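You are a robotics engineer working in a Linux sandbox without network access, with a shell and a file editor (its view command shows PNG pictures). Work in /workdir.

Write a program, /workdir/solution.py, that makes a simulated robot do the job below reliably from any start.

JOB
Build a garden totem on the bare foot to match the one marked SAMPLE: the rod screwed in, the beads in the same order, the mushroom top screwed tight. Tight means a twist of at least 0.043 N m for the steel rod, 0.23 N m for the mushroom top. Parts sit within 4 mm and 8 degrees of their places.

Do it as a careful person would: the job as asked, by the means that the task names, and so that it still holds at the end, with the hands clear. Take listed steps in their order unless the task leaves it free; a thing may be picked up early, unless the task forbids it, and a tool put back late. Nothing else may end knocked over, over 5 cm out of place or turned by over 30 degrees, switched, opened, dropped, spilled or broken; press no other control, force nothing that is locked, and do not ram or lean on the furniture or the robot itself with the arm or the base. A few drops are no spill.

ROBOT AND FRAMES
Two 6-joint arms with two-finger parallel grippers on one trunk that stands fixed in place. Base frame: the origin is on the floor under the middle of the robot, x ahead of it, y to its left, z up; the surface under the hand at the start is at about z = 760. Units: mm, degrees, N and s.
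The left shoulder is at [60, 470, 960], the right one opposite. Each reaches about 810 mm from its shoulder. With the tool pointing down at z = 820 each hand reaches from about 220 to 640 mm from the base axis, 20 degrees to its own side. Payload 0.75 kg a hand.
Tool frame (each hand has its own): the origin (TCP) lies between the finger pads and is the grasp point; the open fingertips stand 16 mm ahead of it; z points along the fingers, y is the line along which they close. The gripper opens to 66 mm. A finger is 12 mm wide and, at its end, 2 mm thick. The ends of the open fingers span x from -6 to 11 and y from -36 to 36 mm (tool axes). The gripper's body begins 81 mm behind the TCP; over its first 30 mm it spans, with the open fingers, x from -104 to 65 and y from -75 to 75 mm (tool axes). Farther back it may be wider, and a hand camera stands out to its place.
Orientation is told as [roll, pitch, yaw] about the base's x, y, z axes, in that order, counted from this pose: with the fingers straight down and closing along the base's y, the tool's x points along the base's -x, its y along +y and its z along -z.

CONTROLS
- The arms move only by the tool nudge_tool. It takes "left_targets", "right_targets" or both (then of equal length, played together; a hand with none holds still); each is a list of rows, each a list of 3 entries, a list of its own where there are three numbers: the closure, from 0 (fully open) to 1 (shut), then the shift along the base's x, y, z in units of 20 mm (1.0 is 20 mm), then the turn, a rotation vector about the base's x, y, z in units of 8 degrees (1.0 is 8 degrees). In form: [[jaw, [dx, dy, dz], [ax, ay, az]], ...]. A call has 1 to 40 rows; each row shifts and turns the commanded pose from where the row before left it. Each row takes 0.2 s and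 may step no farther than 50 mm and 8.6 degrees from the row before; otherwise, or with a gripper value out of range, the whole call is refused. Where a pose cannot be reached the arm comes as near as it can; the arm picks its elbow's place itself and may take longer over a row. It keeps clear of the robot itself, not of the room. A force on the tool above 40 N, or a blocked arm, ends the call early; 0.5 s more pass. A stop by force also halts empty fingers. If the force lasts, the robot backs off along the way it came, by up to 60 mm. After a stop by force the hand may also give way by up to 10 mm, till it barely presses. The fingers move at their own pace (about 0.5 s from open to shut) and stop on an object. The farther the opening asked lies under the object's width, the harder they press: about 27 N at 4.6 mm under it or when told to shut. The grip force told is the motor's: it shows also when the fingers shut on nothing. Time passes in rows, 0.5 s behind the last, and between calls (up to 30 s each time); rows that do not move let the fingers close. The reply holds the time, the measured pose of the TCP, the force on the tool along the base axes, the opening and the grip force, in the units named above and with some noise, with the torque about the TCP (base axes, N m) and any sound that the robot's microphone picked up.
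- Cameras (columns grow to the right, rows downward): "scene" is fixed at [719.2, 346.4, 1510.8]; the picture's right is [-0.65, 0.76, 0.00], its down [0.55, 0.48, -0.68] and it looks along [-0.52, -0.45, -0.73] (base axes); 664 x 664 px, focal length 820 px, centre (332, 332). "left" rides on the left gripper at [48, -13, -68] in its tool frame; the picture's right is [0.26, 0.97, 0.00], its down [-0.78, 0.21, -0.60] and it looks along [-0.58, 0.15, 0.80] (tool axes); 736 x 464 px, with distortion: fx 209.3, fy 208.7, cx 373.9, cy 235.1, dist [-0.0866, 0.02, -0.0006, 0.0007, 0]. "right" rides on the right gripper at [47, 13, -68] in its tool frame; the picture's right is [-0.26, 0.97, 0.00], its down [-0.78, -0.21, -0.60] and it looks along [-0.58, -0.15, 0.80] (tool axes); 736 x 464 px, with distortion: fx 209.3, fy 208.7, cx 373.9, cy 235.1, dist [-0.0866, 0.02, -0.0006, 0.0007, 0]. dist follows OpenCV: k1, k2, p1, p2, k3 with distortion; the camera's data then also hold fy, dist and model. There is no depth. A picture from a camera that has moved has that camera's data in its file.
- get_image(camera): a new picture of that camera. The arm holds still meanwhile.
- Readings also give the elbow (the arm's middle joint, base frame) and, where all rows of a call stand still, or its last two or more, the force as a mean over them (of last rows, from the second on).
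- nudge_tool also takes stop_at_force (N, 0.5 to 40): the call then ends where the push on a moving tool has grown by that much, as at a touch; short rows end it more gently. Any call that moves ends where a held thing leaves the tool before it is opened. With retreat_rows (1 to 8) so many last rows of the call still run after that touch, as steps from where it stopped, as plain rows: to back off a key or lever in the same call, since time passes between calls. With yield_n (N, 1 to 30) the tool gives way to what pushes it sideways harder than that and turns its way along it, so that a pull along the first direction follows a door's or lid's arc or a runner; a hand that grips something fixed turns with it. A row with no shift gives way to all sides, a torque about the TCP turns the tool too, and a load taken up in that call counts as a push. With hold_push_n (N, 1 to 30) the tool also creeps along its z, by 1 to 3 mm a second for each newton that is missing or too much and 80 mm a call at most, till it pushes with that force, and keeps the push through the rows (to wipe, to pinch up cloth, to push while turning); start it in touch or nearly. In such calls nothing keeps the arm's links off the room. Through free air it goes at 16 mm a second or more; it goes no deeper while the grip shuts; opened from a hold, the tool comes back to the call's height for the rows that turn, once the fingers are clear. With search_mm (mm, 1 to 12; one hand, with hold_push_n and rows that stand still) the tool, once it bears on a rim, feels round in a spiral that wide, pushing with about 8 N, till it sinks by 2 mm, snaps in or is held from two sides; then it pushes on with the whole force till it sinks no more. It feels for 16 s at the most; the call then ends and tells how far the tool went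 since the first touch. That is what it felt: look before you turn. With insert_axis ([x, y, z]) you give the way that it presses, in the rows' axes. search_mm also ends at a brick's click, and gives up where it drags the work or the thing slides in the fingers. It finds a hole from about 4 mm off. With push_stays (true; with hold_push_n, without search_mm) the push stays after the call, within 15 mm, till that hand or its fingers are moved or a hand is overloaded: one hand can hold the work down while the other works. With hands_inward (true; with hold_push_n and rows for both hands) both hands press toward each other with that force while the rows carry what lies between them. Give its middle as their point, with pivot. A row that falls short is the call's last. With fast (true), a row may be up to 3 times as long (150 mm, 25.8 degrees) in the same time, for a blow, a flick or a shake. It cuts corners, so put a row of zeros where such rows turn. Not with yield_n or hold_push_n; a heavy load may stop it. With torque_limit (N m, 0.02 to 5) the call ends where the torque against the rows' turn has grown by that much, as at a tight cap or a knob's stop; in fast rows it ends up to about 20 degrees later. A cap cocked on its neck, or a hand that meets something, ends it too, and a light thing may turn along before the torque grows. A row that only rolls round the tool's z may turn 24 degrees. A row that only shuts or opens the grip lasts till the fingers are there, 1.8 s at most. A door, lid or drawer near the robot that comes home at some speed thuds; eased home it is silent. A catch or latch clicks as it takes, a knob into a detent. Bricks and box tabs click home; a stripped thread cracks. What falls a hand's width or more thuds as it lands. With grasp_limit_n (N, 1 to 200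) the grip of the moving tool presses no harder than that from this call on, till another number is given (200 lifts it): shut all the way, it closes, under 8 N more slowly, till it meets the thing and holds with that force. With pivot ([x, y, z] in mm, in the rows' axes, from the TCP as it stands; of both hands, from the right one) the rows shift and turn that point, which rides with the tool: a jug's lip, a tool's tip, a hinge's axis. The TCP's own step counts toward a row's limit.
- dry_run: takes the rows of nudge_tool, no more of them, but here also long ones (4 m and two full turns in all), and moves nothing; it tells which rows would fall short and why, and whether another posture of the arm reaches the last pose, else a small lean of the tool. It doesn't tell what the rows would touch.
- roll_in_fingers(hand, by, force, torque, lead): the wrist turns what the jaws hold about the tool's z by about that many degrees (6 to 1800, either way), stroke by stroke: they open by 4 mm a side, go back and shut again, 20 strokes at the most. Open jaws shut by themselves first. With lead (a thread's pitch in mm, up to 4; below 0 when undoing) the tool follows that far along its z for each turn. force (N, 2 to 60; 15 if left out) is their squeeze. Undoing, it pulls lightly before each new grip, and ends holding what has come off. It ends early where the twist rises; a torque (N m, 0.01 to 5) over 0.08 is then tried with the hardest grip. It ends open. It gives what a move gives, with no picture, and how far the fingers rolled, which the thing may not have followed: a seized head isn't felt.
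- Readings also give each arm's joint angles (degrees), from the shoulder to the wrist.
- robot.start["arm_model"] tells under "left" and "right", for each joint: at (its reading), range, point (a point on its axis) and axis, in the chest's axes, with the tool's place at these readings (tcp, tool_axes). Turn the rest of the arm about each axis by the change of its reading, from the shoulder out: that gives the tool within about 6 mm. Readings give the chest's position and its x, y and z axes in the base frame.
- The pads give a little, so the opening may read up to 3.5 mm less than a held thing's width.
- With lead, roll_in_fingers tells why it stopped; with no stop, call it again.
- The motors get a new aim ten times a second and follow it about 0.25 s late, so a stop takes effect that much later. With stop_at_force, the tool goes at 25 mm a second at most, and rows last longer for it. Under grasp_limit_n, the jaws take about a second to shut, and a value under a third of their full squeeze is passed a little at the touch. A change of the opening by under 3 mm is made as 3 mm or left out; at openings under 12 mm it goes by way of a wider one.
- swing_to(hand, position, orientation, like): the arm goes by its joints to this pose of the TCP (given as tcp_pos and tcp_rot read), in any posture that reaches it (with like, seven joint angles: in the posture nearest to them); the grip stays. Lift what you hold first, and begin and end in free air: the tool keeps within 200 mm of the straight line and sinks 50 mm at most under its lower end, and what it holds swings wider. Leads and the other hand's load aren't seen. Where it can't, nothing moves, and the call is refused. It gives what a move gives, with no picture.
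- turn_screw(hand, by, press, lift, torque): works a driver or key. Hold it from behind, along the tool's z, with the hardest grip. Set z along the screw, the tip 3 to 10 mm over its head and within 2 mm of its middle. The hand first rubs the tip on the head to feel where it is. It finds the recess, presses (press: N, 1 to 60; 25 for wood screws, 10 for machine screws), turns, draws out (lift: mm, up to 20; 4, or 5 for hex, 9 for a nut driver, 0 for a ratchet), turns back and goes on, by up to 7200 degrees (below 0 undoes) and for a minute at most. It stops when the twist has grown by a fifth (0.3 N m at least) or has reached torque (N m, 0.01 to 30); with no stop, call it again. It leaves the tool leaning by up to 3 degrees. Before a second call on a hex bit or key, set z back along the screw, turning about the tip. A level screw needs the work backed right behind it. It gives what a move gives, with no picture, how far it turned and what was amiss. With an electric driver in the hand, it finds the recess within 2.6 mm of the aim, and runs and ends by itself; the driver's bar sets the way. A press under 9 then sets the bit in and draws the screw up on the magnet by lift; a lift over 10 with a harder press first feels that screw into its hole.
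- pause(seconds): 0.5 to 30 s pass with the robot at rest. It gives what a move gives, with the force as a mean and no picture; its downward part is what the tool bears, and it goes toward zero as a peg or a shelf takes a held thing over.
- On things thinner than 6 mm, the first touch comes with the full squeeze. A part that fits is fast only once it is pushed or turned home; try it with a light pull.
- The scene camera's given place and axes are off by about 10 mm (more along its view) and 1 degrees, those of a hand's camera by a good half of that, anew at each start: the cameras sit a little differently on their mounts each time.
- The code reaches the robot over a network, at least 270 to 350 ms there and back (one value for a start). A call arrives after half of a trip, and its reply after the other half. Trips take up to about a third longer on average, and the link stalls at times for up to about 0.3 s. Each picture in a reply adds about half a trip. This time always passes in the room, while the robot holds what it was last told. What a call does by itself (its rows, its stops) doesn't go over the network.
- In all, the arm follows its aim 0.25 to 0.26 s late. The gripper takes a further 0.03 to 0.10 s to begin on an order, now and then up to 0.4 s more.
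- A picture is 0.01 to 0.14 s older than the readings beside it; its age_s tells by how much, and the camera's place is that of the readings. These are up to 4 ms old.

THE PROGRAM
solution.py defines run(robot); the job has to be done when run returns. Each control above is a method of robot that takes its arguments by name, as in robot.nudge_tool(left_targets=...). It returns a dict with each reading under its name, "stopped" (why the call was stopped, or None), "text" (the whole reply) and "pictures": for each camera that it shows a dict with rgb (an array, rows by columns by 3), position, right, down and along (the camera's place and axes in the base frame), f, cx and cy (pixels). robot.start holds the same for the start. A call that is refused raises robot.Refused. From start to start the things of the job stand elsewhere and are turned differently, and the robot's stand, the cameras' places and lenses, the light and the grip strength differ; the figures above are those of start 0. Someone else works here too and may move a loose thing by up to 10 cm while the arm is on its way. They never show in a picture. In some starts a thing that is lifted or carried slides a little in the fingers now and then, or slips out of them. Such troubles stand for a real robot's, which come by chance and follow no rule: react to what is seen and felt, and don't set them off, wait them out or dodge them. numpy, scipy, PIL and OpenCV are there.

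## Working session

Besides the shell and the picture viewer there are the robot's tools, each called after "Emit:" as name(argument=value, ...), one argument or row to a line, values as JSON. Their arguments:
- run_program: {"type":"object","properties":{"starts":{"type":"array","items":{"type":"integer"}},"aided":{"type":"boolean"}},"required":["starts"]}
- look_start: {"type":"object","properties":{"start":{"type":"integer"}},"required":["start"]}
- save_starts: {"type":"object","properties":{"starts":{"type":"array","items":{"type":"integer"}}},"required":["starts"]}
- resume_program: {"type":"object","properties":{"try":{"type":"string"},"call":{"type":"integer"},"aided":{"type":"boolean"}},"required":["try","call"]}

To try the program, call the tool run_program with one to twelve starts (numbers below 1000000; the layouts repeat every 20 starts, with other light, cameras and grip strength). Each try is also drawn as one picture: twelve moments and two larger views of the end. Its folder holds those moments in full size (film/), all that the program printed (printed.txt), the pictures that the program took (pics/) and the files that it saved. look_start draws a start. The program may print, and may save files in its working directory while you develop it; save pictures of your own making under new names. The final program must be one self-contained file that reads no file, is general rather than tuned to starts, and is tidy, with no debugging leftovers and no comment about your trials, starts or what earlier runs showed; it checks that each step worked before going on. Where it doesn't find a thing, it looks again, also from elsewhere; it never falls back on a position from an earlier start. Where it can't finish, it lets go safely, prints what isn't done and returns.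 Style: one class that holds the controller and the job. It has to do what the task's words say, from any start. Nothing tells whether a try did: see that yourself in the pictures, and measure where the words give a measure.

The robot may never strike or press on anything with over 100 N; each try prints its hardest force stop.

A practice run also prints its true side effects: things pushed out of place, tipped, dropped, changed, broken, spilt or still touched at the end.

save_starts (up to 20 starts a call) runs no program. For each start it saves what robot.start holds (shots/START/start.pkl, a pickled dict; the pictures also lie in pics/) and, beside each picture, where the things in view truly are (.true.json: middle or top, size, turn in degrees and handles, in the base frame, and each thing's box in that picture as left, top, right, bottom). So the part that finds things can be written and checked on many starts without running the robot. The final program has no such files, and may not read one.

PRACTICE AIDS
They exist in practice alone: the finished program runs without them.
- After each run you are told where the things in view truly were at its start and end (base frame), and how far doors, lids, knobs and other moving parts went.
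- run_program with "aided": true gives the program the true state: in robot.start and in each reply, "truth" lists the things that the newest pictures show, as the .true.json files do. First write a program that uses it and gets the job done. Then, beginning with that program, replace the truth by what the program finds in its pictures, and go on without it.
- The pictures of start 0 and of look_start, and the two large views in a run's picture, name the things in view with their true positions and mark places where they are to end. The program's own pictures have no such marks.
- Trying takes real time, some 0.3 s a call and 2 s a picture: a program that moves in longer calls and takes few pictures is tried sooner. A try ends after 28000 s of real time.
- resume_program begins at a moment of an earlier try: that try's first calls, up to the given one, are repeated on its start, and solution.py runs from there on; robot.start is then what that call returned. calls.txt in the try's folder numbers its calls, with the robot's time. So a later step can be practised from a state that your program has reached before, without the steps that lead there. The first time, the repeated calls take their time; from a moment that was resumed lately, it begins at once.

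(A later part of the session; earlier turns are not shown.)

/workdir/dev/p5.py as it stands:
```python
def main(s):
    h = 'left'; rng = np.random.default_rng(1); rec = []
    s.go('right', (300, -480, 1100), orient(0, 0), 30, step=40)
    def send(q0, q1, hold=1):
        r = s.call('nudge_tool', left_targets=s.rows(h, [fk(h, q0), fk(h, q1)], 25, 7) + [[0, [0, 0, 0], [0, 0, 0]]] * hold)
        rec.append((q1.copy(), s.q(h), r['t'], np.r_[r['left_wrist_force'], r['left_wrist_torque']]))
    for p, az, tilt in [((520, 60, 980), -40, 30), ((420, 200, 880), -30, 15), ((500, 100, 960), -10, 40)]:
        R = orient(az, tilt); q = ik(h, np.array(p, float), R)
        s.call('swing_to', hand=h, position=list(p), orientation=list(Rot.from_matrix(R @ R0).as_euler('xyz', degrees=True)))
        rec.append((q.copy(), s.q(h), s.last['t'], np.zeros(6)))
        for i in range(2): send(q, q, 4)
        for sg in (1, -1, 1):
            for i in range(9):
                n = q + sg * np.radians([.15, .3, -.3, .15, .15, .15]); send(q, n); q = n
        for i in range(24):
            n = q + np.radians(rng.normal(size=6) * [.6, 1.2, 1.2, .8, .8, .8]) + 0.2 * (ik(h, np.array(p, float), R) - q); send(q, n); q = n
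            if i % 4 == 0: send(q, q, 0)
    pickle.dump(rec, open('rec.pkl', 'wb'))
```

```bash
cd /workdir/src; sed -n 420,680p e_job.py
```

```text
        self.slide(arm, tool.place * FLAT + Z * clear_at, tool.axes, 15)

    def plan_setting_down(self, arm):
        """The tool's pose that stands the held part on a free and handy spot of the board; the rod is laid down."""
        part, held, maps, choices = arm.part, arm.held, self.maps(), []
        wanted = upright_grip(part, held)[0] - (part is ROD) * np.pi / 2
        core = posed(np.linspace(-0.4, 0.4, 12)[:, None] * Z * part.height, held)
        points = gripper_points(opening_for(part))
        shoulder = min(map(shoulder_of, self.arms), key=np.linalg.norm)
        spots = [spot for spot in box(range(-110, 41, 30), range(-90, 211, 30), (0,))
                 if np.linalg.norm(spot) > 100 and headroom(maps[14], spot + circle(8) * 18).min() >= 0]
        leans = np.unique(np.clip(np.clip(wanted, *SETTING_LEANS) + np.array([-18, -8, 0, 8, 18]) * DEG, *SETTING_LEANS))
        for spot, swing, lean in itertools.product(spots, np.arange(-120, 121, 30) * DEG, leans):
            azimuth = heading(spot - shoulder_of(arm)) + swing
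            axes = leaning(azimuth, lean)
            place = spot - axes @ held.place * FLAT + Z * (1 - (posed(part.corners, held) @ axes[2]).min())
            ease = ease_of(arm, maps, np.r_[points, core], [place, place + 40 * Z], axes)
            regrasp = part is not ROD or ease_of(arm, maps, points, [place + 3 * Z], leaning(azimuth, -45 * DEG))
            if ease is not None and regrasp:
                far = max(np.linalg.norm(spot - shoulder) - 580, 0)
                choices.append((ease - 3 * abs(lean - wanted) - far / 100, place, axes))
        if not choices:
            raise RuntimeError("there is no room to put the " + part.name + " down")
        return max(choices, key=lambda choice: choice[0])[1:]

    def set_down(self, arm):
        part, (place, axes) = arm.part, self.plan_setting_down(arm)
        self.travel(arm, place + 30 * Z, axes)
        self.look(arm)
        self.slide(arm, place + 6 * Z, axes, 12)
        self.sink(arm, place + 6 * Z, axes, (3, 6))
        self.let_go(arm, place[2] + 70)
        self.forget(part)

    def bring_over_foot(self, part):
        """Takes a part and holds it upright a little over its way in; gives the arm and its tool axes."""
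        arm = next((arm for arm in self.arms if arm.part is part), None)
        for _ in range(8):
            if not arm or not arm.part:
                arm = self.pick_up(part)
            plan = self.plan_placing(arm, part, arm.held, self.maps(*self.built))
            if not plan:
                self.set_down(arm)
                continue
            self.travel(arm, self.place_over(arm, plan.axes, part.hover), plan.axes)
            if self.check_hold(arm) and (part is not ROD or self.check_length(arm, plan.axes)):
                return arm, plan.axes
        raise RuntimeError("the " + part.name + " can't be held upright")

    def place_over(self, arm, axes, gap):
        """The tool's place that holds the part's lower end this far over its way in."""
        return self.foot + Z * (arm.part.entry + gap) - axes @ lower_end(arm.part, arm.held)

    def depth_in(self, arm):
        """Looks how far the part's lower end lies under its way in."""
        self.look_at_foot(arm)
        return arm.part.entry - posed(lower_end(arm.part, arm.held), self.tool(arm))[2]

    def check_length(self, arm, axes):
        """Sets the rod on the foot beside the hole, to feel where its end is; True if it hasn't slid far."""
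        place = self.place_over(arm, axes, 0) + 12 * unit(axes[:, 1] * FLAT)
        self.sink(arm, place, axes, np.r_[np.arange(-ROD.hover, 0, 4), 0, 2, 4])
        slid = -self.depth_in(arm)
        arm.held = Record(place=arm.held.place - slid * axes[2], axes=arm.held.axes)
        self.slide(arm, self.tool(arm).place + 10 * Z, axes, 5)
        return abs(slid) < 3

    def touch_down(self, arm, axes, depth):
        """Lowers the part on the totem's axis; gives how far its end got into its way in."""
        end = lower_end(arm.part, arm.held)
        self.slide(arm, self.place_over(arm, axes, 4), axes, 8)
        self.look_at_foot(arm)
        self.settle(arm, self.place_over(arm, axes, 4), axes, end, 0.5)
        self.sink(arm, self.place_over(arm, axes, 0), axes, np.arange(-2, depth + 1, 2))
        reached = self.depth_in(arm)
        if arm.part is ROD and 0.3 < reached < 2:  # caught on the hole's chamfer
            self.settle(arm, self.place_over(arm, axes, -ROD_LEAD_IN), axes, end, 0.5, 3)
            reached = self.depth_in(arm)
        return reached

    def enter(self, part, depth, enough):
        """Feeds a part's lower end into the foot or onto the rod, feeling about if it doesn't go at once."""
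        arm, axes = self.bring_over_foot(part)
        held = arm.held
        for arm.held in likely_holds(part, held):
            upright = axes @ held.axes @ arm.held.axes.T
            if self.touch_down(arm, upright, depth) > enough:
                return arm, upright
            arm.held = held
            self.slide(arm, self.tool(arm).place + 20 * Z, upright, 8)
            if not self.check_hold(arm):
                break
        raise RuntimeError("the " + part.name + " doesn't go in")

    def height_on_totem(self, view, part):
        """How far over its seat a part shows on the totem; None if it doesn't show there."""
        middle = upright_at(self.foot + Z * (self.seat(part) + part.thread / 2))
        seen = view and find_standing(view, part, middle, np.array([0.7, 0.7, 4]))
        if not seen or (np.abs(seen.place - middle.place) > [4, 4, 10]).any():
            return None
        return seen.place[2] - self.seat(part)

    def confirm(self, view, part):
        if self.height_on_totem(view, part) is not None:
            self.poses[part.name] = upright_at(self.foot + Z * (self.seat(part) + part.thread))
            self.built.append(part.name)
        return part.name in self.built

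    def add(self, part):
        """Stands the rod in the foot, threads a bead or sets the top on the rod, and sees that it is there."""
        if part.name in self.last_spots and not any(arm.part for arm in self.arms):
            if self.confirm(self.view_spot(Z * self.seat(part), 190, 25 * DEG), part):
                return
            if part.name in self.poses and np.linalg.norm(self.poses[part.name].place[:2]) < 15:
                self.forget(part)
        if part is ROD:
            arm, axes = self.enter(part, ROD_LEAD_IN + 3, 1.6)
        elif part is TOP:
            arm, axes = self.enter(part, TOP_LEAD_IN + 3, 4.0)
        else:
            arm, axes = self.enter(part, 12, 8.0)
            height = release_height(part, arm.held, axes, self.seat(part))
            self.slide(arm, self.foot + Z * height - axes @ arm.held.place, axes, 8, free=False)
        self.let_go(arm, max(self.seat(part) + part.height / 2 + part.thread, ROD_TIP) + 35)
        if not self.confirm(self.look_at_foot(arm), part):
            raise RuntimeError("the " + part.name + " doesn't show on the totem")

    # Screwing

    def sweep(self, plan, orientations, height, **options):
        """Swings the tool round the totem's axis."""
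        route = [joints_for(plan.arm, self.foot + Z * height - axes @ TURNING_POINT, axes) for axes in orientations]
        self.steer(plan.arm, route, fast=plan.fast, **options)

    def stroke(self, plan, part, height, force, push, **limit):
        """Grips at this height, turns clockwise, lets go and turns back; True if the twist ended the turn."""
        arm, axes = plan.arm, plan.sweep[0]
        self.settle(arm, self.foot + Z * height - axes @ TURNING_POINT, axes, TURNING_POINT, 1.3, 3)
        self.set_jaws(arm, 0, force)
        if not self.grips(arm, part):
            raise RuntimeError("the fingers missed the " + part.name)
        self.sweep(plan, plan.sweep[1:], height - push, free=False, **limit)
        tight = "torque" in (self.reply["stopped"] or "")
        self.set_jaws(arm, min(2 * part.radius + 13, FULL_OPENING))
        reached = np.argmax([(axes * self.tool(arm).axes).sum() for axes in plan.sweep])
        self.sweep(plan, plan.sweep[max(reached - 1, 0)::-1], height)
        return tight

    def spare_thread(self, part):
        """Looks from the side how far a part still stands over its seat."""
        for arm in self.arms:
            if arm.opening < FULL_OPENING:
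                self.set_jaws(arm, FULL_OPENING)
        for aside in (0, 0.6, -0.6):
            spare = self.height_on_totem(self.view_spot(Z * (ROD_TIP - 20), 150, 40 * DEG, aside), part)
            if spare is not None:
                return float(np.clip(spare, 0, part.thread))
        raise RuntimeError("the " + part.name + " doesn't show on the totem")

    def begin_strokes(self, plan, part, height):
        """Comes down round the part and looks from both ends of a stroke, with the fingers open."""
        arm, middle = plan.arm, len(plan.sweep) // 2
        axes = plan.sweep[middle]
        self.set_jaws(arm, opening_for(part))
        self.travel(arm, within_reach(arm, self.foot + Z * (height + 55) - axes @ TURNING_POINT, axes), axes)
        self.look_at_foot(arm)
        self.slide(arm, self.foot + Z * height - axes @ TURNING_POINT, axes, 12)
        self.sweep(plan, plan.sweep[middle::-1], height)
        self.look_at_foot(arm)
        self.sweep(plan, plan.sweep[1:], height)
        self.look_at_foot(arm)
        self.sweep(plan, plan.sweep[-2::-1], height)

    def tighten_rod(self):
        """The rod's small twist drowns in the joints' friction: turns on till it shows home, then some more."""
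        plan = self.plan_strokes(ROD)
        for _ in range(4):
            spare = self.spare_thread(ROD)
            home, height = spare < 1.5, self.seat(ROD) + ROD.turning_level + spare
            self.begin_strokes(plan, ROD, height)
            for done in np.arange(0, spare + (2.5 if home else 1), PITCH * plan.angle / (2 * np.pi)):
                self.stroke(plan, ROD, height - min(done, spare), FULL_GRIP, 4 if spare - done > 3 else 1.5)
            if home:
                self.poses[ROD.name] = upright_at(self.foot + Z * self.seat(ROD))
                return
        raise RuntimeError("the rod doesn't go down its thread")

    def tighten_top(self):
        """Turns the top till the twist stops two strokes in a row; grips harder if the fingers slip before."""
        plan, spare = self.plan_strokes(TOP), self.spare_thread(TOP)
        height, force, stops = self.seat(TOP) + TOP.turning_level + spare, 19.0, 0
        self.begin_strokes(plan, TOP, height)
        for done in np.arange(0, 2 * TOP_THREAD, PITCH * plan.angle / (2 * np.pi)):
            tight = self.stroke(plan, TOP, height - min(done, spare), force, 3 if spare - done > 2 else 1.5,
                                torque_limit=1.3 * TOP_TWIST)
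            stops = stops + 1 if tight else 0
            if stops == 2:
                break
            force += done > spare + 1.5
        if self.spare_thread(TOP) > 2 or stops < 2:
            raise RuntimeError("the top doesn't screw tight")

    # The job

    def recover(self):
        """After a trouble: notes what has left the fingers, frees empty ones and lifts the hand."""
        for arm in self.arms:
            if arm.parked:
                continue
            tool = self.tool(arm)
            if arm.part and not self.grips(arm, arm.part):
                self.last_spots[arm.part.name], arm.part = tool.place, None
            if not arm.part:
                self.set_jaws(arm, FULL_OPENING)
            self.slide(arm, tool.place + Z * 30, tool.axes, 10)

    def attempt(self, step, *parts):
        """Does a step; after a trouble, makes things safe and begins it anew. False if it never works."""
        for earlier in range(6):
            try:
                if earlier:
                    self.recover()
                step(*parts)
                return True
            except Exception as trouble:
                print("Trouble:", trouble)
        return False

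    def withdraw(self):
        for arm in self.arms:
            if arm.part:
                self.set_down(arm)
            if arm.white is not None:
                self.park(arm)

    def steps(self):
        yield "finding the board", self.find_board
        yield "reading the sample", self.read_sample
        yield "standing the rod in the foot", self.add, ROD
        yield "screwing the rod tight", self.tighten_rod
        for bead in self.order:
            yield "threading the " + bead.name, self.add, bead
        yield "setting the top on the rod", self.add, TOP
        yield "screwing the top tight", self.tighten_top

    def build(self):
        steps = self.steps()
        for name, *step in steps:
            if not self.attempt(*step):
                print("Not done:", ", ".join([name] + [later[0] for later in steps]))
                self.attempt(self.recover)
        self.attempt(self.withdraw)


def run(robot):
    TotemBuilder(robot).build()
```

```bash
cd /workdir/src; cat c_parts.py
```

```text
# The loose parts

def describe_part(name, colour, bodies, patches, petals=0):
    """A part about its middle, z along its hole. Patches are its holes or its stem's end, as (radius, z)."""
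    corners = np.concatenate(bodies)
    corners = corners[ConvexHull(corners).vertices]
    radius, _, half = corners.max(0)
    return Record(name=name, colour=colour, petals=petals, patches=patches, painted=corners, corners=corners,
                  radius=radius, height=2 * half, solids=[solid(body) for body in bodies],
                  bulk=lathe([(radius, -half), (radius, half)], 12), grip_level=0.0, turning_level=0.0,
                  least_lean=-np.pi, most_lack=8.0, entry=ROD_TIP, hover=20.0, capture=3.0, thread=0.0, steadiness=10.0)


def describe_bead(colour, profile, petals=0, petal_offset=0.0):
    """`profile` gives the upper half of the turned shape, or of each petal."""
    half = profile[-1][1]
    profile = profile + [(r, -z) for r, z in profile]
    bodies = [lathe(profile)]
    if petals:
        bodies = [lathe(profile, 16) + spot * petal_offset for spot in circle(petals)]
        bodies.append(lathe([(petal_offset, -half), (petal_offset, half)], 16))
    holes = [(BORE, half - COUNTERSINK), (BORE, COUNTERSINK - half)]
    bead = describe_part(colour + " bead", colour, bodies, holes, petals)
    bead.solids += [solid(lathe([(r, z), (r, z * 1.001)], 24), "hole", 3 * COUNTERSINK) for r, z in holes]
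    return bead


def describe_top(dome):
    top = describe_part("mushroom top", "red", [lathe(dome)], [(STEM, -dome[-1][1])])
    stem = lathe([top.patches[0], (STEM, dome[0][1])])
    top.corners = np.r_[top.corners, stem]
    top.solids.append(solid(stem, "label"))
    top.grip_level = top.turning_level = dome[1][1] - 1
    top.capture, top.thread, top.steadiness = 1.6, TOP_THREAD, 30.0
    return top


def describe_rod():
    end = ROD_LENGTH / 2
    rod = describe_part("steel rod", None, [lathe([(3.3, -end), (4, 0.7 - end), (4, end - 0.7), (3.3, end)], 16)], [])
    rod.grip_level, rod.turning_level, rod.least_lean, rod.most_lack = 48 - end, end - 22, 29 * DEG, 9.0
    rod.entry, rod.hover, rod.capture, rod.thread = FOOT_HEIGHT, 90.0, 3.2, ROD_THREAD
    return rod


def arc(width, height, level=0.0, steps=6):
    """A quarter of an ellipse, as a profile."""
    return [(width * np.cos(a), level + height * np.sin(a)) for a in np.linspace(0, np.pi / 2, steps + 1)]


SEEN, CLEARLY_SEEN = 0.2, 0.42  # shares of a part's outline
BORE, COUNTERSINK, STEM = 4.65, 1.3, 12.0
BEADS = [describe_bead("blue", [(24.8, 11), (21, 15)]),
         describe_bead("yellow", [(8.1, 5), (6.5, 6.8), (2.6, 7.5)], 8, 19.3),
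         describe_bead("green", [(r, min(z, 18)) for r, z in arc(20.6, 20.8, steps=10)[:9]]),
         describe_bead("pink", [(10.2, 5.6), (9, 7), (6, 7.5)], 6, 15.2),
         describe_bead("purple", [(17, 9), (12.6, 13)])]
TOP, ROD = describe_top([(24.9, -5.2)] + arc(24.9, 20.3, -0.8, 10)), describe_rod()
PARTS = {part.name: part for part in BEADS + [TOP, ROD]}
IN_HOLDER = upright_at(HOLDER + Z * ROD_LENGTH / 2)

# For each colour: its range of hues, the least chroma and brightness, and a looser test that holds in shade too.
COLOURS = {"blue": ((160, 220), 0.15, -1.5, (-4.5, -10, 0)), "yellow": ((17, 42), 0.35, -1.5, (0, 0, 7)),
           "green": ((55, 130), 0.2, -1.5, (0, 0, 8)), "pink": ((-82, -39), 0.12, -0.4, (0, 0, -12)),
           "purple": ((-138, -85), 0.17, -1.5, (0, 0, -13)), "red": ((-37, -17), 0.45, -1.5, (0, 0, -9))}


def sort_colours(view):
    """Adds to the view, for each colour, where it surely shows and where it may."""
    tones = tone(cv2.GaussianBlur(view.rgb, (0, 0), 0.8) / view.white)
    flat = tones[..., 1:] * [0.5 ** 0.5, (2 / 3) ** 0.5]
    hue, chroma = heading(flat) / DEG, np.linalg.norm(flat, axis=-1)
    view.light = np.exp(tones[..., 0]).astype(np.float32)
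    view.grey = np.clip((0.33 - np.abs(tones[..., 1])) / 0.13, 0, 1).astype(np.float32)
    view.surely = {name: ((hue - low) % 360 < high - low) & (chroma > least) & (tones[..., 0] > darkest)
                   for name, ((low, high), least, darkest, _) in COLOURS.items()}
    free = ~np.any(list(view.surely.values()), 0)
    view.maybe = {name: view.surely[name] | (free & (tones @ tests[3] > 1)) for name, tests in COLOURS.items()}


def grown(mask, pixels):
    return cv2.distanceTransform((~mask).astype(np.uint8), cv2.DIST_L2, 3) <= pixels


def blobs_of(view, colour, allowed, count=8):
    """For the largest patches of a colour, the rays round what surely and what maybe belongs to them."""
    def tidy(mask):
        return cv2.morphologyEx((mask & allowed).astype(np.uint8), cv2.MORPH_OPEN, np.ones((3, 3))) > 0

    def rays_round(mask):
        return rays(view, cv2.convexHull(cv2.findNonZero(mask.astype(np.uint8)))[:, 0].astype(float))

    surely, maybe = tidy(view.surely[colour]), tidy(view.maybe[colour])
    labels = cv2.connectedComponents(grown(surely, 3).astype(np.uint8))[1] * surely
    areas = np.bincount(labels[surely], minlength=1)
    return [(rays_round(labels == k), rays_round(maybe & grown(labels == k, 0.6 * areas[k] ** 0.5)))
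            for k in np.argsort(-areas)[:count] if areas[k] > 50]


def middle_ray(ways):
    frame = tilt_to(unit(ways.mean(0)))
    return unit(frame @ ((ways @ frame).min(0) + (ways @ frame).max(0)))


def spread_of_axes(part, tilts):
    """Axes for a part tilted by each of these angles every way, and turned two ways if it has petals."""
    spins = (0, np.pi / part.petals) if part.petals else (0,)
    return np.array([tilt_to(np.sin(tilt) * way + np.cos(tilt) * Z) @ about_z(spin) for tilt in tilts
                     for way in circle(1 + int(np.sin(tilt) * (11 if part.petals else 20))) for spin in spins])


def match_blob(view, part, blob, guesses):
    """Moves each guessed pose till the part's outline spans the blob, sharpens the best few and picks one."""
    frame, sides = tilt_to(middle_ray(blob[0])), circle(24)
    extents = np.stack([(ways @ frame / (ways @ frame[:, 2:]) @ sides.T).max(0) for ways in blob])
    normals = (sides - extents[0][:, None] * Z) @ frame.T
    pixel = np.linalg.norm(guesses.place - view.eye, axis=1)[:, None, None] / view.focal[0]
    state, firmness = np.zeros_like(guesses.spread), guesses.spread ** -2
    for blur in (8, 4, 2, 1.5, 1, 1):
        places, axes = guesses.place + state[:, :3], turn(state[:, 3:]) @ guesses.axes
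        levers = part.painted @ axes.transpose(0, 2, 1)
        points = (levers + places[:, None] - view.eye) @ frame
        spans = sides @ (points / points[..., 2:]).transpose(0, 2, 1)
        levers = np.take_along_axis(levers, spans.argmax(2)[..., None], 1)
        misses = (extents - spans.max(2)[:, None]) * view.focal[0]
        weights = 1 / (blur ** 2 + misses ** 2)
        jacobian = np.concatenate([np.broadcast_to(normals, levers.shape), np.cross(levers, normals)], -1) / pixel
        across = jacobian.transpose(0, 2, 1)
        pull = across @ (weights * misses).sum(1)[..., None] - (firmness * state)[..., None]
        state += np.linalg.solve(across * weights.sum(1)[:, None] @ jacobian + firmness[:, None] * np.eye(6), pull)[..., 0]
    costs = (guesses.rarity + np.log1p(misses ** 2).sum((1, 2)) / 2 + 2 * np.log1p(firmness * state ** 2 / 2).sum(1)
             - 15 * patch_merit(view, part, places, axes))
    guesses.state, fits = state, []
    while len(fits) < 5 and costs.min() < np.inf:
        k = costs.argmin()
        fits.append((fit_part(view, part, subset(guesses, k)), costs[k]))
        costs[(axes[..., 2] @ axes[k, :, 2] > np.cos(15 * DEG)) & (np.linalg.norm(places - places[k], axis=1) < 5)
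              & (guesses.rarity >= guesses.rarity[k])] = np.inf
    return max(fits, key=lambda fit: fit[0].quality - 0.006 * fit[1])[0]


def patch_merit(view, part, places, axes):
    """For each pose, how clearly a hole or the stem shows where it should."""
    light = view.light * view.maybe[part.colour] if part is TOP else view.light
    merit = np.zeros(len(places))
    for radius, z in part.patches:
        patch, ring = (pick_up_colours(light, project(view, places[:, None] + points @ axes.transpose(0, 2, 1)))
                       for points in (circle(8) * radius * 0.5 + Z * z, circle(12) * radius * 1.7 + Z * z))
        facing = np.sign(z) * (unit(view.eye - places - axes[..., 2] * z) * axes[..., 2]).sum(1)
        clarity = 1 - (patch.mean(1) + 0.1) / (np.median(ring, 1) + 0.1)
        merit += np.clip(facing * 4 - 0.6, 0, 1) * (np.clip(clarity * 2.5, 0, 1) - 0.3)
    return merit


def fit_part(view, part, guess):
    """Sharpens a matched pose by the part's edges; its quality is the share of them that shows."""
    def pose_for(x):
        return guess.place + x[:3], turn(x[3:]) @ guess.axes

    def pixels_for(x):
        return project(relative(view, *pose_for(x)), edges.points)

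    paint = cv2.GaussianBlur(view.maybe[part.colour].astype(np.float32), (0, 0), 1.0)
    kinds = np.array([body.paint or "" for body in part.solids])
    state, gap = guess.state, np.clip(250 / np.linalg.norm(guess.place - view.eye), 1.5, 3)
    for reach, blurs in ((5, (2.5, 1.5, 1)), (3, (1, 0.7, 0.7))):
        edges = outline(part.solids, relative(view, *pose_for(state)), gap)
        edges = subset(edges, (edges.behind < 0) | (kinds[edges.owner] != ""))
        if len(edges.points) < 10:
            return Record(place=guess.place, axes=guess.axes, quality=0.0)
        kind = kinds[edges.owner][:, None]
        sections, painted = cross_sections(view.rgb, edges, reach) / view.white, cross_sections(paint, edges, reach)
        darker = np.clip(slopes(sections.max(-1)) * 20, 0, 1)[:, 2:-2]
        trust = np.select([kind == "", kind == "hole"], [painted[:, :-8] * (1 - painted[:, 8:]), darker],
                          1 - painted[:, :-8])
        steps = best_steps(np.linalg.norm(slopes(sections), axis=-1), 0.08, trust)
        state, _, weights = fit_edges(edges, steps, pixels_for, state, np.diag(guess.spread ** 2), blurs)
    place, axes = pose_for(state)
    return Record(place=place, axes=axes, quality=weights.mean())


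def resting_guesses(view, part, way, known):
    """Ways in which the part may lie on the board or the table, with its middle on this ray."""
    axes = spread_of_axes(part, np.arange(0, 181 if part is TOP else 91, 18) * DEG)
    heights = -(part.corners @ axes[:, 2].T).min(0)
    axes, levels = np.r_[axes, axes], np.repeat([0, -BOARD_THICKNESS], len(axes))
    places = view.eye + way * ((levels + np.tile(heights, 2) - view.eye[2]) / way[2])[:, None]
    upright, at_edge = axes[:, 2, 2] > 0.999, over_board(places, part.radius) & ~over_board(places, -5)
    spread = np.where(upright[:, None], [30, 30, 0.7, 0.01, 0.01, 0.5], [30, 30, 3, 0.15, 0.15, 0.5])
    rarity = ~upright * (part.steadiness - 5 * at_edge + 30 * (part is TOP) * (axes[:, 2, 2] > 0.7))
    if known and part is TOP:
        rarity -= 15 * (axes[..., 2] @ known.axes[:, 2] > 0.97) * (np.linalg.norm(places - known.place, axis=1) < 12)
    guesses = Record(place=places, axes=axes, spread=spread, rarity=rarity)
    return subset(guesses, np.where(levels == 0, over_board(places, 10), ~over_board(places, -10)))


def find_resting(view, part, known):
    """The best fitting pose of a part that lies loose in view, or None."""
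    found = []
    for blob in blobs_of(view, part.colour, ~covered_by(view, BOARD[SAMPLE_STACK].corners)):
        way = middle_ray(blob[0])
        distance = (10 - view.eye[2]) / min(way[2], -0.05)
        size = np.linalg.norm(blob[0] - way, axis=1).max() * distance / part.radius
        whole = in_picture(view, project(view, view.eye + 100 * blob[0])).all()
        if whole and 0.6 < size < 1.7 and over_board(view.eye + way * distance, 220):
            found.append(match_blob(view, part, blob, resting_guesses(view, part, way, known)))
    return max(found, key=lambda fit: fit.quality, default=None)


def find_near(view, part, expected, play):
    """The pose of a part that should be about where it is expected, give or take its play."""
    axes = spread_of_axes(part, np.arange(0, 55, 18) * DEG)
    kept = axes[:, 2, 2] > 0.999
    guesses = Record(place=np.tile(expected.place, (len(axes), 1)), axes=expected.axes @ axes,
                     spread=np.where(kept[:, None], np.r_[play, 0.04, 0.04, 0.3], np.r_[2.5 * play, 0.15, 0.15, 0.3]),
                     rarity=~kept * 1.5 * part.steadiness, state=np.zeros((len(axes), 6)))
    best = fit_part(view, part, subset(guesses, 0))
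    for blob in blobs_of(view, part.colour, grown(covered_by(view, posed(part.bulk, expected)), 25), 1):
        other = match_blob(view, part, blob, guesses)
        best = other if other.quality > best.quality + 0.05 else best
    return best


def colour_share(view, part, pose):
    """How much of a part's outline, were it in this pose, is filled with its colour."""
    inside = covered_by(view, posed(part.painted, pose))
    return (inside & view.maybe[part.colour]).sum() / max(inside.sum(), 200)


def read_order(view, foot):
    """The beads on the foot at this place, from the bottom up; None if the view doesn't show them all."""
    front = (circle(48)[np.arange(-4, 5)] * 0.9 + np.linspace(-0.3, 0.4, 8)[:, None, None] * Z).reshape(-1, 3)
    front = front @ about_z(-heading(view.eye - foot))
    paints = {colour: mask.astype(np.float32) for colour, mask in view.surely.items()}

    def shares(order):
        tops = FOOT_HEIGHT + np.cumsum([bead.height for bead in order])
        bands = [foot + Z * (top - bead.height / 2) + front * (FLAT * bead.radius + Z * bead.height)
                 for bead, top in zip(order, tops)]
        return [pick_up_colours(paints[bead.colour], project(view, band)).mean() for bead, band in zip(order, bands)]

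    order = max(itertools.permutations(BEADS), key=lambda order: sum(shares(order)))
    return list(order) if min(shares(order)) > 0.4 else None


def fit_rod(view, expected, pivot, spread, hiding=()):
    """Fits the shiny rod by its edges; it may have shifted, and turned about the pivot, by about `spread`."""
    def pose_for(x):
        turned = turn(x[..., 3:])
        return pivot + x[..., :3] + turned @ (expected.place - pivot), turned @ expected.axes

    def edges_for(x):
        place, axes = pose_for(x)
        solids = ROD.solids + [solid((corners - place) @ axes, edged=False) for corners in hiding]
        return outline(solids, relative(view, place, axes), 2.0)

    edges, chance = edges_for(np.zeros(6)), np.random.default_rng(0)
    unseen = Record(place=expected.place, axes=expected.axes, quality=0.0)
    if len(edges.points) < 20:
        return unseen
    soft = cv2.GaussianBlur(view.rgb, (0, 0), 1.0) / view.white.astype(np.float32)
    weights = np.where(np.abs(edges.points[:, 2]) > ROD_LENGTH / 2 - 1, 2.0, 1.0)
    trials = chance.normal(size=(600, 6)) * spread
    for _ in range(5):
        places, axes = pose_for(trials)
        pixels = project(view, places[:, None] + edges.points @ axes.transpose(0, 2, 1))
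        inner, outer = (pick_up_colours(soft, pixels + step * edges.normals) for step in (-1.5, 1.5))
        merit = (np.clip(np.linalg.norm(outer - inner, axis=-1) / 0.2, 0, 1) @ weights / weights.sum()
                 - 0.005 * ((trials / spread) ** 2).sum(1))
        best = trials[np.argsort(-merit)[:20]]
        trials = np.r_[best, best[chance.integers(0, 10, 300)] + chance.normal(size=(300, 6)) * best.std(0) / 2]
    state, edges = best[0], edges_for(best[0])
    if len(edges.points) < 20:
        return unseen
    steps = best_steps(np.linalg.norm(slopes(cross_sections(view.rgb, edges, 3) / view.white), axis=-1), 0.12, 1)
    state, _, weights = fit_edges(edges, steps, lambda x: project(relative(view, *pose_for(x)), edges.points),
                                  state, np.diag(spread ** 2), (1, 0.7, 0.7))
    place, axes = pose_for(state)
    return Record(place=place, axes=axes, quality=weights.sum() / (len(weights) + 10))


def find_standing(view, part, expected, play):
    """The pose of a part that stands about where it is expected, or None."""
    if part is ROD:
        pose = fit_rod(view, expected, expected.place * FLAT, np.r_[play, 0.02, 0.02, 0.001], view.carried + ROD_SOCKETS)
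    else:
        pose = find_near(view, part, expected, play)
    return pose if pose.quality > (CLEARLY_SEEN if part is ROD else SEEN) else None


def rest_rod(heights, spots):
    """The rod's middle and direction where it is laid with its middle over each (x, y, heading)."""
    ways, reach = np.c_[np.cos(spots[:, 2]), np.sin(spots[:, 2]), 0 * spots[:, 2]], np.linspace(4, ROD_LENGTH / 2, 9)
    ahead, behind = (np.stack([-headroom(heights, spots * FLAT + ways * far) for far in side * reach]) for side in (1, -1))
    slopes = (ahead[:, None] - behind) / np.add.outer(reach, reach)[..., None]
    levels = np.concatenate(behind + slopes * reach[:, None])
    slope = np.take_along_axis(np.concatenate(slopes), levels.argmax(0)[None], 0)
    return spots * FLAT + np.outer(levels.max(0) + ROD.radius, Z), unit(ways + slope.T * Z)


def find_fallen_rod(view, heights):
    """The pose of the rod where it lies as a grey bar on the warm wood or paper, or None."""
    ways = rays(view, np.argwhere(cv2.morphologyEx(view.grey, cv2.MORPH_TOPHAT, np.ones((21, 21))) > 0.7)[:, ::-1])
    spots, chance = view.eye - ways * view.eye[2] / np.minimum(ways[:, 2:], -0.01), np.random.default_rng(0)
    if over_board(spots, 70).sum() < 100:
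        return None
    trials = chance.choice(spots[over_board(spots, 70)], 8000) * FLAT + chance.uniform(0, np.pi, (8000, 1)) * Z
    for scatter in (12, 6, 6, 3, 1.5, 0):
        places, ways = rest_rod(heights, trials)
        line = places[:, None] + np.r_[-77, 77, np.linspace(-69, 69, 18)][:, None] * ways[:, None]
        across = 7.5 * unit(np.cross(ways, places - view.eye))[:, None]
        left, middle, right = (pick_up_colours(view.grey, project(view, line + side * across)) for side in (-1, 0, 1))
        merit = (1 - left) * middle * (1 - right) @ np.r_[-2, -2, np.ones(18)] / 18
        merit *= (in_picture(view, project(view, line)) & (line[..., 2] < 50) & (unit(view.eye - line) @ Z > 0.55)).all(1)
        best = trials[np.argsort(-merit)[:30]]
        trials = np.r_[best, chance.choice(best, 800) + chance.normal(size=(800, 3)) * scatter * [1, 1, 0.01]]
    return Record(place=places[merit.argmax()], axes=tilt_to(ways[merit.argmax()])) if merit.max() > 0.8 else None


def find_loose(view, part, known, maps):
    """The pose of a part that isn't on the totem yet, or None; less has to show where it is known to be."""
    if part is ROD:
        if find_standing(view, ROD, IN_HOLDER, np.full(3, 0.5)):
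            return IN_HOLDER
        return None if known is IN_HOLDER else find_fallen_rod(view, maps(ROD.name)[0])
    pose = find_resting(view, part, known)
    again = pose and known and np.linalg.norm(pose.place - known.place) < 3
    return pose if pose and pose.quality > CLEARLY_SEEN - 0.1 * bool(again) else None


def find_held(view, part, held, opening):
    """How a part sits in the fingers, for a view told in the tool's frame; `held` unless it clearly sits otherwise."""
    if part is ROD:
        spread, fingers = np.array([1, 0.5, 1, 0.02, 0.06, 0.02]), finger_corners(opening, -45.0)
        fits = [fit_rod(view, swung(held, angle), GRIP_POINT, spread, fingers) for angle in np.arange(-32, 33, 8) * DEG]
        seen = max(fits, key=lambda fit: fit.quality)
        clear = seen.quality > max(CLEARLY_SEEN, fits[len(fits) // 2].quality + 0.1)
        return seen if clear and tilt_between(seen.axes[:, 2], held.axes[:, 2]) > 12 * DEG else held
    seen = find_near(view, part, held, np.array([2, 1, 2.0]))
    shift = np.linalg.norm(lower_end(part, seen) - lower_end(part, held))
    tilt = tilt_between(axis_near(part, seen, held.axes[:, 2]), held.axes[:, 2])
    return seen if seen.quality > SEEN and (tilt > 6 * DEG or shift > 2.5) else held
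```

```bash
cd /workdir/src; cat d_room.py; cat dev.py; cat p5.py; cat mk.py; cat sumup.sh
```

```text
# Room for the arm

MAP_CELL, MAP_HALF = 2.0, 500.0
EASE_OF_MARGIN = {22: 1.1, 14: 1.05, 8: 0.9, 4: 0.6, 2: 0.1, 0: -1.0, -2: -2.0}


def height_maps(bodies):
    """The height of the table and of what is on it, with everything widened by each of the margins."""
    heights = np.full((int(2 * MAP_HALF / MAP_CELL) + 1,) * 2, -BOARD_THICKNESS, np.float32)
    fixed = [body.corners for body in BOARD if body.paint != "paper"]
    for corners in sorted(fixed + bodies, key=lambda corners: corners[:, 2].max()):
        cv2.fillConvexPoly(heights, cv2.convexHull(cells_of(corners)), float(corners[:, 2].max()))
    return {margin: cv2.morphologyEx(heights, cv2.MORPH_DILATE if margin > 0 else cv2.MORPH_ERODE, disc_of(abs(margin)))
            for margin in EASE_OF_MARGIN}


def disc_of(radius):
    return cv2.getStructuringElement(cv2.MORPH_ELLIPSE, (2 * int(radius / MAP_CELL) + 1,) * 2)


def cells_of(points):
    return np.round(np.clip(points[:, :2] + MAP_HALF, 0, 2 * MAP_HALF) / MAP_CELL).astype(np.int32)


def headroom(heights, points):
    """How far each point keeps above the map."""
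    columns, rows = cells_of(points).T
    return points[:, 2] - heights[rows, columns]


def skin(sections, gap=9.0):
    """Points all over a body that is given by rectangular sections: z, the span in x and the span in y."""
    points = []
    for ends in zip(sections, sections[1:]):
        first, last = np.array([[[x0, y0, z], [x1, y1, z]] for z, x0, x1, y0, y1 in ends], float)
        size = np.maximum(first[1] - first[0], last[1] - last[0]) + np.abs(first[0] - last[0]) * Z
        shares = box(*[np.linspace(0, 1, 2 + int(length / gap)) for length in size])
        shares = shares[((shares == 0) | (shares == 1)).any(1)]
        low, high = first[:, None] + shares[:, 2:] * (last - first)[:, None]
        points.append(low + shares * (high - low))
    return np.concatenate(points)


FINGER = skin([(16, -2, 10, 0, 2), (-45, -26, 28, 5, 27), (-75, -20, 20, 5, 27)], 7)
GRIPPER_BODY = np.r_[skin([(-74, -20, 20, -75, 75), (-100, -26, 24, -75, 75)]),  # the fingers' rail
                     skin([(-69, 35, 60, -24, 24), (-82, 22, 65, -24, 24), (-95, 22, 60, -24, 24)]),  # the camera
                     skin([(-87, -39, 33, -25, 25), (-100, -39, 33, -40, 40)]),  # the motor
                     skin([(-95, -104, -96, -25, 25), (-117, -114, -39, -25, 25)]),  # the housing beside it
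                     skin([(-115, -39, 39, -39, 39), (-220, -39, 39, -39, 39)], 14)]  # the wrist


def gripper_points(opening):
    return np.r_[FINGER + Y * opening / 2, (FINGER + Y * opening / 2) * [1, -1, 1], GRIPPER_BODY]


def arm_points(arm, q, tool_points):
    """The given points on the tool, and points under the forearm, in the board's frame."""
    tool = true_pose(arm.hand, arm.model, q)
    forearm = about_z(q[0] - arm.model[9]) @ about_y(q[1] + q[2])
    underside = box((35,), (-35, -12, 12, 35), np.arange(0, -FOREARM, -20))
    return np.r_[posed(tool_points, tool), tool.place - HAND * tool.axes[:, 2] + underside @ forearm.T]


def ease_of(arm, maps, tool_points, places, axes):
    """How well the arm can pass these places with these tool axes: from 1 down, or None if it can't."""
    qs = [joints_for(arm, place, axes) for place in places]
    if not all(in_range(q) for q in qs):
        return None
    points = np.concatenate([arm_points(arm, q, tool_points) for q in qs])
    limits = np.minimum(qs - JOINT_MIN, JOINT_MAX - qs).min() / (12 * DEG)
    strain, crowding = 0.3 * max(1 - limits, 0) + np.abs(qs)[:, [3, 5]].max(0) @ [0.2, 0.1], 10
    for margin, ease in EASE_OF_MARGIN.items():
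        close = headroom(maps[margin], points) < 1.5
        if not close.any():
            return ease - strain - 0.2 * crowding / (crowding + 10)
        points, crowding = points[close], close.sum()
    return None


def line_between(arm, start, place, axes, step=25.0, swing=8 * DEG):
    """Joint angles along the straight way from a pose to another."""
    vector = turn_vector(axes @ start.axes.T)
    count = int(np.ceil(max(np.linalg.norm(place - start.place) / step, np.linalg.norm(vector) / swing, 1)))
    poses = [(start.place + share * (place - start.place), turn(share * vector) @ start.axes)
             for share in np.arange(1, count + 1) / count]
    return [joints_for(arm, within_reach(arm, *pose), pose[1]) for pose in poses]


def route_between(arm, maps, tool_points, start, place, axes):
    """Joint angles straight up, across at the lowest safe height, and straight down."""
    goal = Record(place=place, axes=axes)
    for height in np.arange(40, 400, 20):
        up, down = (line_between(arm, end, end.place + Z * max(height - end.place[2], 0), end.axes)
                    for end in (start, goal))
        count = 2 + int((np.abs(down[-1] - up[-1]) / np.array([3.5, 3.5, 4, 6, 6, 7]) / DEG).max())
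        across = np.linspace(up[-1], down[-1], count)
        if all(in_range(q, 4 * DEG) and headroom(maps[22], arm_points(arm, q, tool_points)).min() > 15 for q in across):
            return up + list(across[1:]) + down[-2::-1] + [joints_for(arm, place, axes)]
    raise RuntimeError("no free way for the " + arm.hand + " arm")


def axis_near(part, pose, way):
    """The part's axis; for a part that is alike at both ends, the end that points more this way."""
    axis = pose.axes[:, 2]
    return -axis if part is not TOP and axis @ way < 0 else axis


def upright_grip(part, held):
    """The tool's lean that holds a part upright, and the tool's axes that do so at azimuth zero."""
    up = axis_near(part, held, BACKWARD)
    lean = np.arctan2(-up[0], -up[2])
    return lean, tilt_to(leaning(0, lean) @ up).T @ leaning(0, lean)


def lower_end(part, held):
    return held.place - axis_near(part, held, BACKWARD) * part.height / 2


def opening_for(part):
    return min(2 * part.radius + 20, FULL_OPENING)


def grasp_with(part, pose, axes, maps):
    """Where these tool axes take a part, with the fingertips just clear of the ground; None if they can't."""
    way = unit(Z - axes[:, 1] * axes[2, 1])
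    place = pose.place + axis_near(part, pose, axes @ BACKWARD) * part.grip_level - axes @ GRIP_POINT
    tips = box((-1, 4, 9), np.linspace(2 * part.radius - 3, opening_for(part) + 4, 6) / 2, (16,))
    lack = 2.5 - headroom(maps[2], place + np.r_[tips, tips * [1, -1, 1]] @ axes.T).min()
    place = place + way * max(lack, 0) / way[2]
    return Record(place=place, axes=axes, way=way, pose=pose, lack=max(lack, 0)) if lack < part.most_lack else None


def pinched(pose, tool):
    """How a part in this pose sits in the tool once the fingers have shut and squared it."""
    axes = tool.axes.T @ pose.axes
    return Record(place=(pose.place - tool.place) @ tool.axes * [1, 0, 1],
                  axes=turn(np.cross(axes[:, 2], axes[:, 2] * [1, 0, 1])) @ axes)


def swung(held, angle):
    """The hold, turned between the pads by this angle."""
    return Record(place=GRIP_POINT + about_y(angle) @ (held.place - GRIP_POINT), axes=about_y(angle) @ held.axes)


def likely_holds(part, held):
    """The hold as it is thought to be, then ways in which it may be a little off."""
    if part is ROD:
        step = part.capture / np.linalg.norm(lower_end(part, held) - GRIP_POINT)
        return [swung(held, k * step) for k in (0, 0, 1, -1, 2, -2, 3, -3)]
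    return [Record(place=held.place + way * part.capture, axes=held.axes) for way in (0, 0, X, -X, Y, -Y)]


def release_height(part, held, axes, seat):
    """How low a bead's middle can be led down the rod before the fingers or the palm meet something."""
    fingers = np.concatenate(finger_corners(2 * part.radius))
    lowest = min(((fingers - held.place) @ axes[2]).min(), -part.height / 2)
    return max(seat - part.height / 2 - lowest + 1.5, ROD_TIP + (74 + held.place[2]) / axes[2, 2])




# ---- development layer: logging only ----
import pickle, time, traceback, builtins
np.set_printoptions(suppress=True, linewidth=250, precision=1)
LOG = open("log.txt", "w")
STATE = None


class Proxy:
    def __init__(s, robot):
        s.r, s.n, s.truth, s.t, s.start, s.Refused, s.pics = robot, 0, {}, 0.0, robot.start, robot.Refused, 0
        s.note(robot.start)

    def note(s, r):
        for t in r.get("truth", []):
            s.truth[t["name"]] = dict(t, n=s.n)
        s.t = r.get("t", s.t)

    def __getattr__(s, name):
        def call(**kw):
            r = getattr(s.r, name)(**kw)
            s.n += 1
            s.note(r)
            ex = [l for l in r["text"].split("\n") if not l.startswith(("left_", "right_", "chest", "t:", "taken", "left joints", "right joints", "truth", "stops so far"))]
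            if ex:
                say("   #", ex)
            return r
        return call


def say(*a):
    builtins.print("%4d %5.0f" % (PROXY.n, PROXY.t), *a, file=LOG, flush=True)


def print(*a):
    say("PRINT", *a)
    builtins.print(PROXY.n, *a)


def brief(x):
    if isinstance(x, Record):
        if hasattr(x, "name"): return x.name
        if hasattr(x, "hand"): return x.hand
        if hasattr(x, "rgb"): return "view"
        if hasattr(x, "sweep"): return "plan(%s %d)" % (x.arm.hand, x.angle / DEG)
        if hasattr(x, "place"): return "pose(%s z%s%s)" % (x.place, x.axes[:, 2].round(2).tolist(), " q%.2f" % x.quality if hasattr(x, "quality") else "")
        return "rec"
    if isinstance(x, np.ndarray): return str(x) if x.ndim == 1 else "M"
    if isinstance(x, tuple): return "(" + ", ".join(map(brief, x)) + ")"
    if isinstance(x, (float, np.floating)): return "%.2f" % x
    return str(x)


class Dev(TotemBuilder):
    views = []

    def frame(s):
        T = s.robot.truth
        if "totem board" not in T: return None
        if not hasattr(s, "fr"):
            f = T["totem board"]; B = about_z(np.radians(f["yaw"] + 90))
            s.fr = np.array(f["centre"]) * FLAT + B @ [30, 0, 0] + 770 * Z, B
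        return s.fr

    def true(s, name):
        t = s.robot.truth.get(name); fr = s.frame()
        return None if not (t and fr) else Record(p=(np.array(t["centre"]) - fr[0]) @ fr[1], tilt=t.get("tilt", 0), yaw=t.get("yaw", 0), age=s.robot.n - t["n"])

    def tell(s, name):
        t = s.true(name)
        return "-" if not t else "%s t%d y%d%s" % (t.p, t.tilt, t.yaw, " (old)" if t.age else "")

    def look(s, arm):
        t0 = time.process_time(); v = super().look(arm); tool = s.tool(arm)
        out = []
        for name, pose in v.found.items():
            t = s.true(name)
            out.append("%s %s t%d/%s q%.2f" % (name[:2], pose.place - t.p if t else pose.place, np.arccos(min(1, pose.axes[2, 2])) / DEG, t.tilt if t else "?", getattr(pose, 'quality', 1)))
        say("  look", arm.hand, "q%.2f" % v.quality, "at", tool.place, "dq", arm.model[:6] / DEG, "foot", s.foot[:2], "cpu %.1f" % (time.process_time() - t0), "|", "; ".join(out))
        if arm.part:
            say("     held", arm.part.name, "est", posed(arm.held.place, tool), "t%d" % (np.arccos(abs((tool.axes @ arm.held.axes)[2, 2])) / DEG), "true", s.tell(arm.part.name), "foot", s.tell("bare totem foot"), "w", s.reading(arm, "grip_width"))
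        s.views.append(dict(n=s.robot.n, hand=arm.hand, eye=v.eye, axes=v.axes, white=v.white, quality=v.quality, tool=vars(tool), mount=(arm.mount.eye, arm.mount.axes), lens=(v.focal, v.middle, v.dist),
                            opening=float(s.reading(arm, "grip_width")), part=arm.part and arm.part.name, held=arm.part and vars(arm.held), built=list(s.built), foot=s.foot,
                            truth={k: vars(s.true(k)) for k in s.robot.truth if s.true(k)}, poses={k: vars(p) for k, p in s.poses.items()}))
        return v

    def check_hold(s, arm):
        before = arm.held; r = super().check_hold(arm)
        if arm.held is not before:
            say("     hold changed", brief(before), "->", brief(arm.held), "est", posed(arm.held.place, s.tool(arm)))
        return r

    def check_length(s, arm, axes):
        before = arm.held; r = super().check_length(arm, axes)
        say("     length felt", arm.held.place - before.place)
        return r

    def stroke(s, plan, part, height, force, push, **k):
        y0 = s.true(part.name); r = super().stroke(plan, part, height, force, push, **k); y1 = s.true(part.name)
        say("  stroke h%.1f f%d" % (height, force), r, "Tz %.2f" % s.tz, "turn", y0 and round((y0.yaw - y1.yaw + 30) % 360 - 30), s.tell(part.name), "foot", s.tell("bare totem foot"), "Fz", s.fz)
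        return r

    def sweep(s, plan, orientations, height, **k):
        super().sweep(plan, orientations, height, **k)
        if k: s.fz, s.tz = s.reading(plan.arm, "wrist_force"), s.reading(plan.arm, "wrist_torque")[2]

    def plan_grasp(s, part, pose):
        g = super().plan_grasp(part, pose)
        say("  grasp", part.name, g.arm.hand, "pose", brief(pose), "true", s.tell(part.name), "q", joints_for(g.arm, g.place, g.axes) / DEG, "lean %d" % (upright_grip(part, pinched(pose, g))[0] / DEG), "lack %.1f ease %.1f" % (g.lack, g.ease))
        return g

    def sink(s, arm, place, axes, depths):
        s.shorts = []; inner = s.slide
        def slide(a, p, *r, **k):
            inner(a, p, *r, **k); s.shorts.append("%.1f/%d" % (s.tool(a).place[2] - p[2], s.reading(a, "wrist_force")[2]))
        s.slide = slide
        try: super().sink(arm, place, axes, depths)
        finally: del s.slide; say("     sink", *s.shorts)

    def touch_down(s, arm, axes, depth):
        r = super().touch_down(arm, axes, depth)
        say("  touch got %.1f" % r, "end", posed(lower_end(arm.part, arm.held), s.tool(arm)), "true", s.tell(arm.part.name), "foot", s.tell("bare totem foot"))
        return r

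    def set_jaws(s, arm, opening, force=FULL_GRIP):
        super().set_jaws(arm, opening, force)

    def attempt(s, step, *parts):
        s.saved[s.robot.n] = pickle.dumps(dict(arms=[{**vars(a), "part": a.part and a.part.name, "mount": Record(**{**vars(a.mount), "rgb": None})} for a in s.arms], poses=s.poses, built=s.built, foot=s.foot,
                                               last_spots=s.last_spots, order=[b.name for b in s.order or []], fr=s.frame()))
        say("== STEP", step.__name__, *map(brief, parts))
        return super().attempt(step, *parts)


def traced(name):
    inner = getattr(Dev, name)
    def outer(s, *a, **k):
        try:
            r = inner(s, *a, **k)
        except Exception as e:
            say(" ", name, *map(brief, a), "RAISED", e); raise
        part = next((x for x in a if isinstance(x, Record) and hasattr(x, "name")), None)
        say(" ", name, *map(brief, a), "->", brief(r), "| true " + s.tell(part.name) if part else "")
        return r
    outer.__name__ = name
    setattr(Dev, name, outer)


for _name in ("approach", "pick_up", "height_on_totem", "set_down", "let_go", "spare_thread", "begin_strokes", "recover", "lock_on", "view_spot"):
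    traced(_name)


def run(robot):
    global PROXY
    PROXY = Proxy(robot)
    b = Dev.__new__(Dev) if STATE else Dev(PROXY); b.saved = {}
    try:
        if STATE:
            st = pickle.loads(STATE[0]); PROXY.n = STATE[1]; b.robot, b.reply, b.arms = PROXY, PROXY.start, [Record(), Record()]
            for a, d in zip(b.arms, st.pop("arms")):
                vars(a).update(d); a.part = a.part and PARTS[a.part]; a.command = None
            vars(b).update(st); b.order = [PARTS[n] for n in b.order]
            steps = b.steps; b.steps = lambda: itertools.islice(steps(), STATE[2], None)
        b.build()
        say("END", *[(n, b.tell(n)) for n in PARTS])
    except Exception:
        say(traceback.format_exc()); builtins.print(traceback.format_exc()[-600:])
    finally:
        pickle.dump((b.views, b.saved), open("views.pkl", "wb"))

# experiment: let the rod fall, then recover
_pick = Dev.pick_up
CHANCE = None
def pick_up(s, part):
    global CHANCE
    if part is not ROD or CHANCE is not None: return _pick(s, part)
    CHANCE = np.random.default_rng(int(abs(s.robot.start["left_tcp_pos"][0] * 1000 + s.robot.start["right_tcp_pos"][2] * 10)))
    kind = CHANCE.integers(0, 3)
    arm = _pick(s, part)
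    if kind:
        plan = s.plan_placing(arm, part, arm.held, s.maps())
        s.travel(arm, (s.place_over(arm, plan.axes, 90) + s.tool(arm).place * 0.6) / 1.6 if kind == 1 else s.place_over(arm, plan.axes, 90) + [-6, 3, 0], plan.axes)
    say("DROP kind", kind)
    s.set_jaws(arm, 14)
    raise RuntimeError("test drop")
Dev.pick_up = pick_up
def build(s):
    s.attempt(s.find_board)
    if s.attempt(s.add, ROD): s.attempt(s.tighten_rod)
    s.attempt(s.withdraw)
    say("END", s.tell(ROD.name))
Dev.build = build
import sys, glob
src=''.join(open(f).read() for f in sorted(glob.glob('/workdir/src/[a-z]_*.py')))
open('/workdir/src/sol.py','w').write(src)
if len(sys.argv)>1:
    extra=''.join(open('/workdir/src/'+f).read() for f in sys.argv[1:] if f!='final')
    open('/workdir/solution.py','w').write(src+extra)
#!/bin/bash
# usage: sumup.sh 024
for d in /workdir/runs/$1_start*; do echo "== $(basename $d) calls $(tail -1 $d/log.txt | cut -c1-10)"; grep -h "PRINT\|hold changed\|set_down\|Error\|# \[" $d/log.txt | grep -v "torque grew" | cut -c1-${2:-150} | head -${3:-8}; done
```

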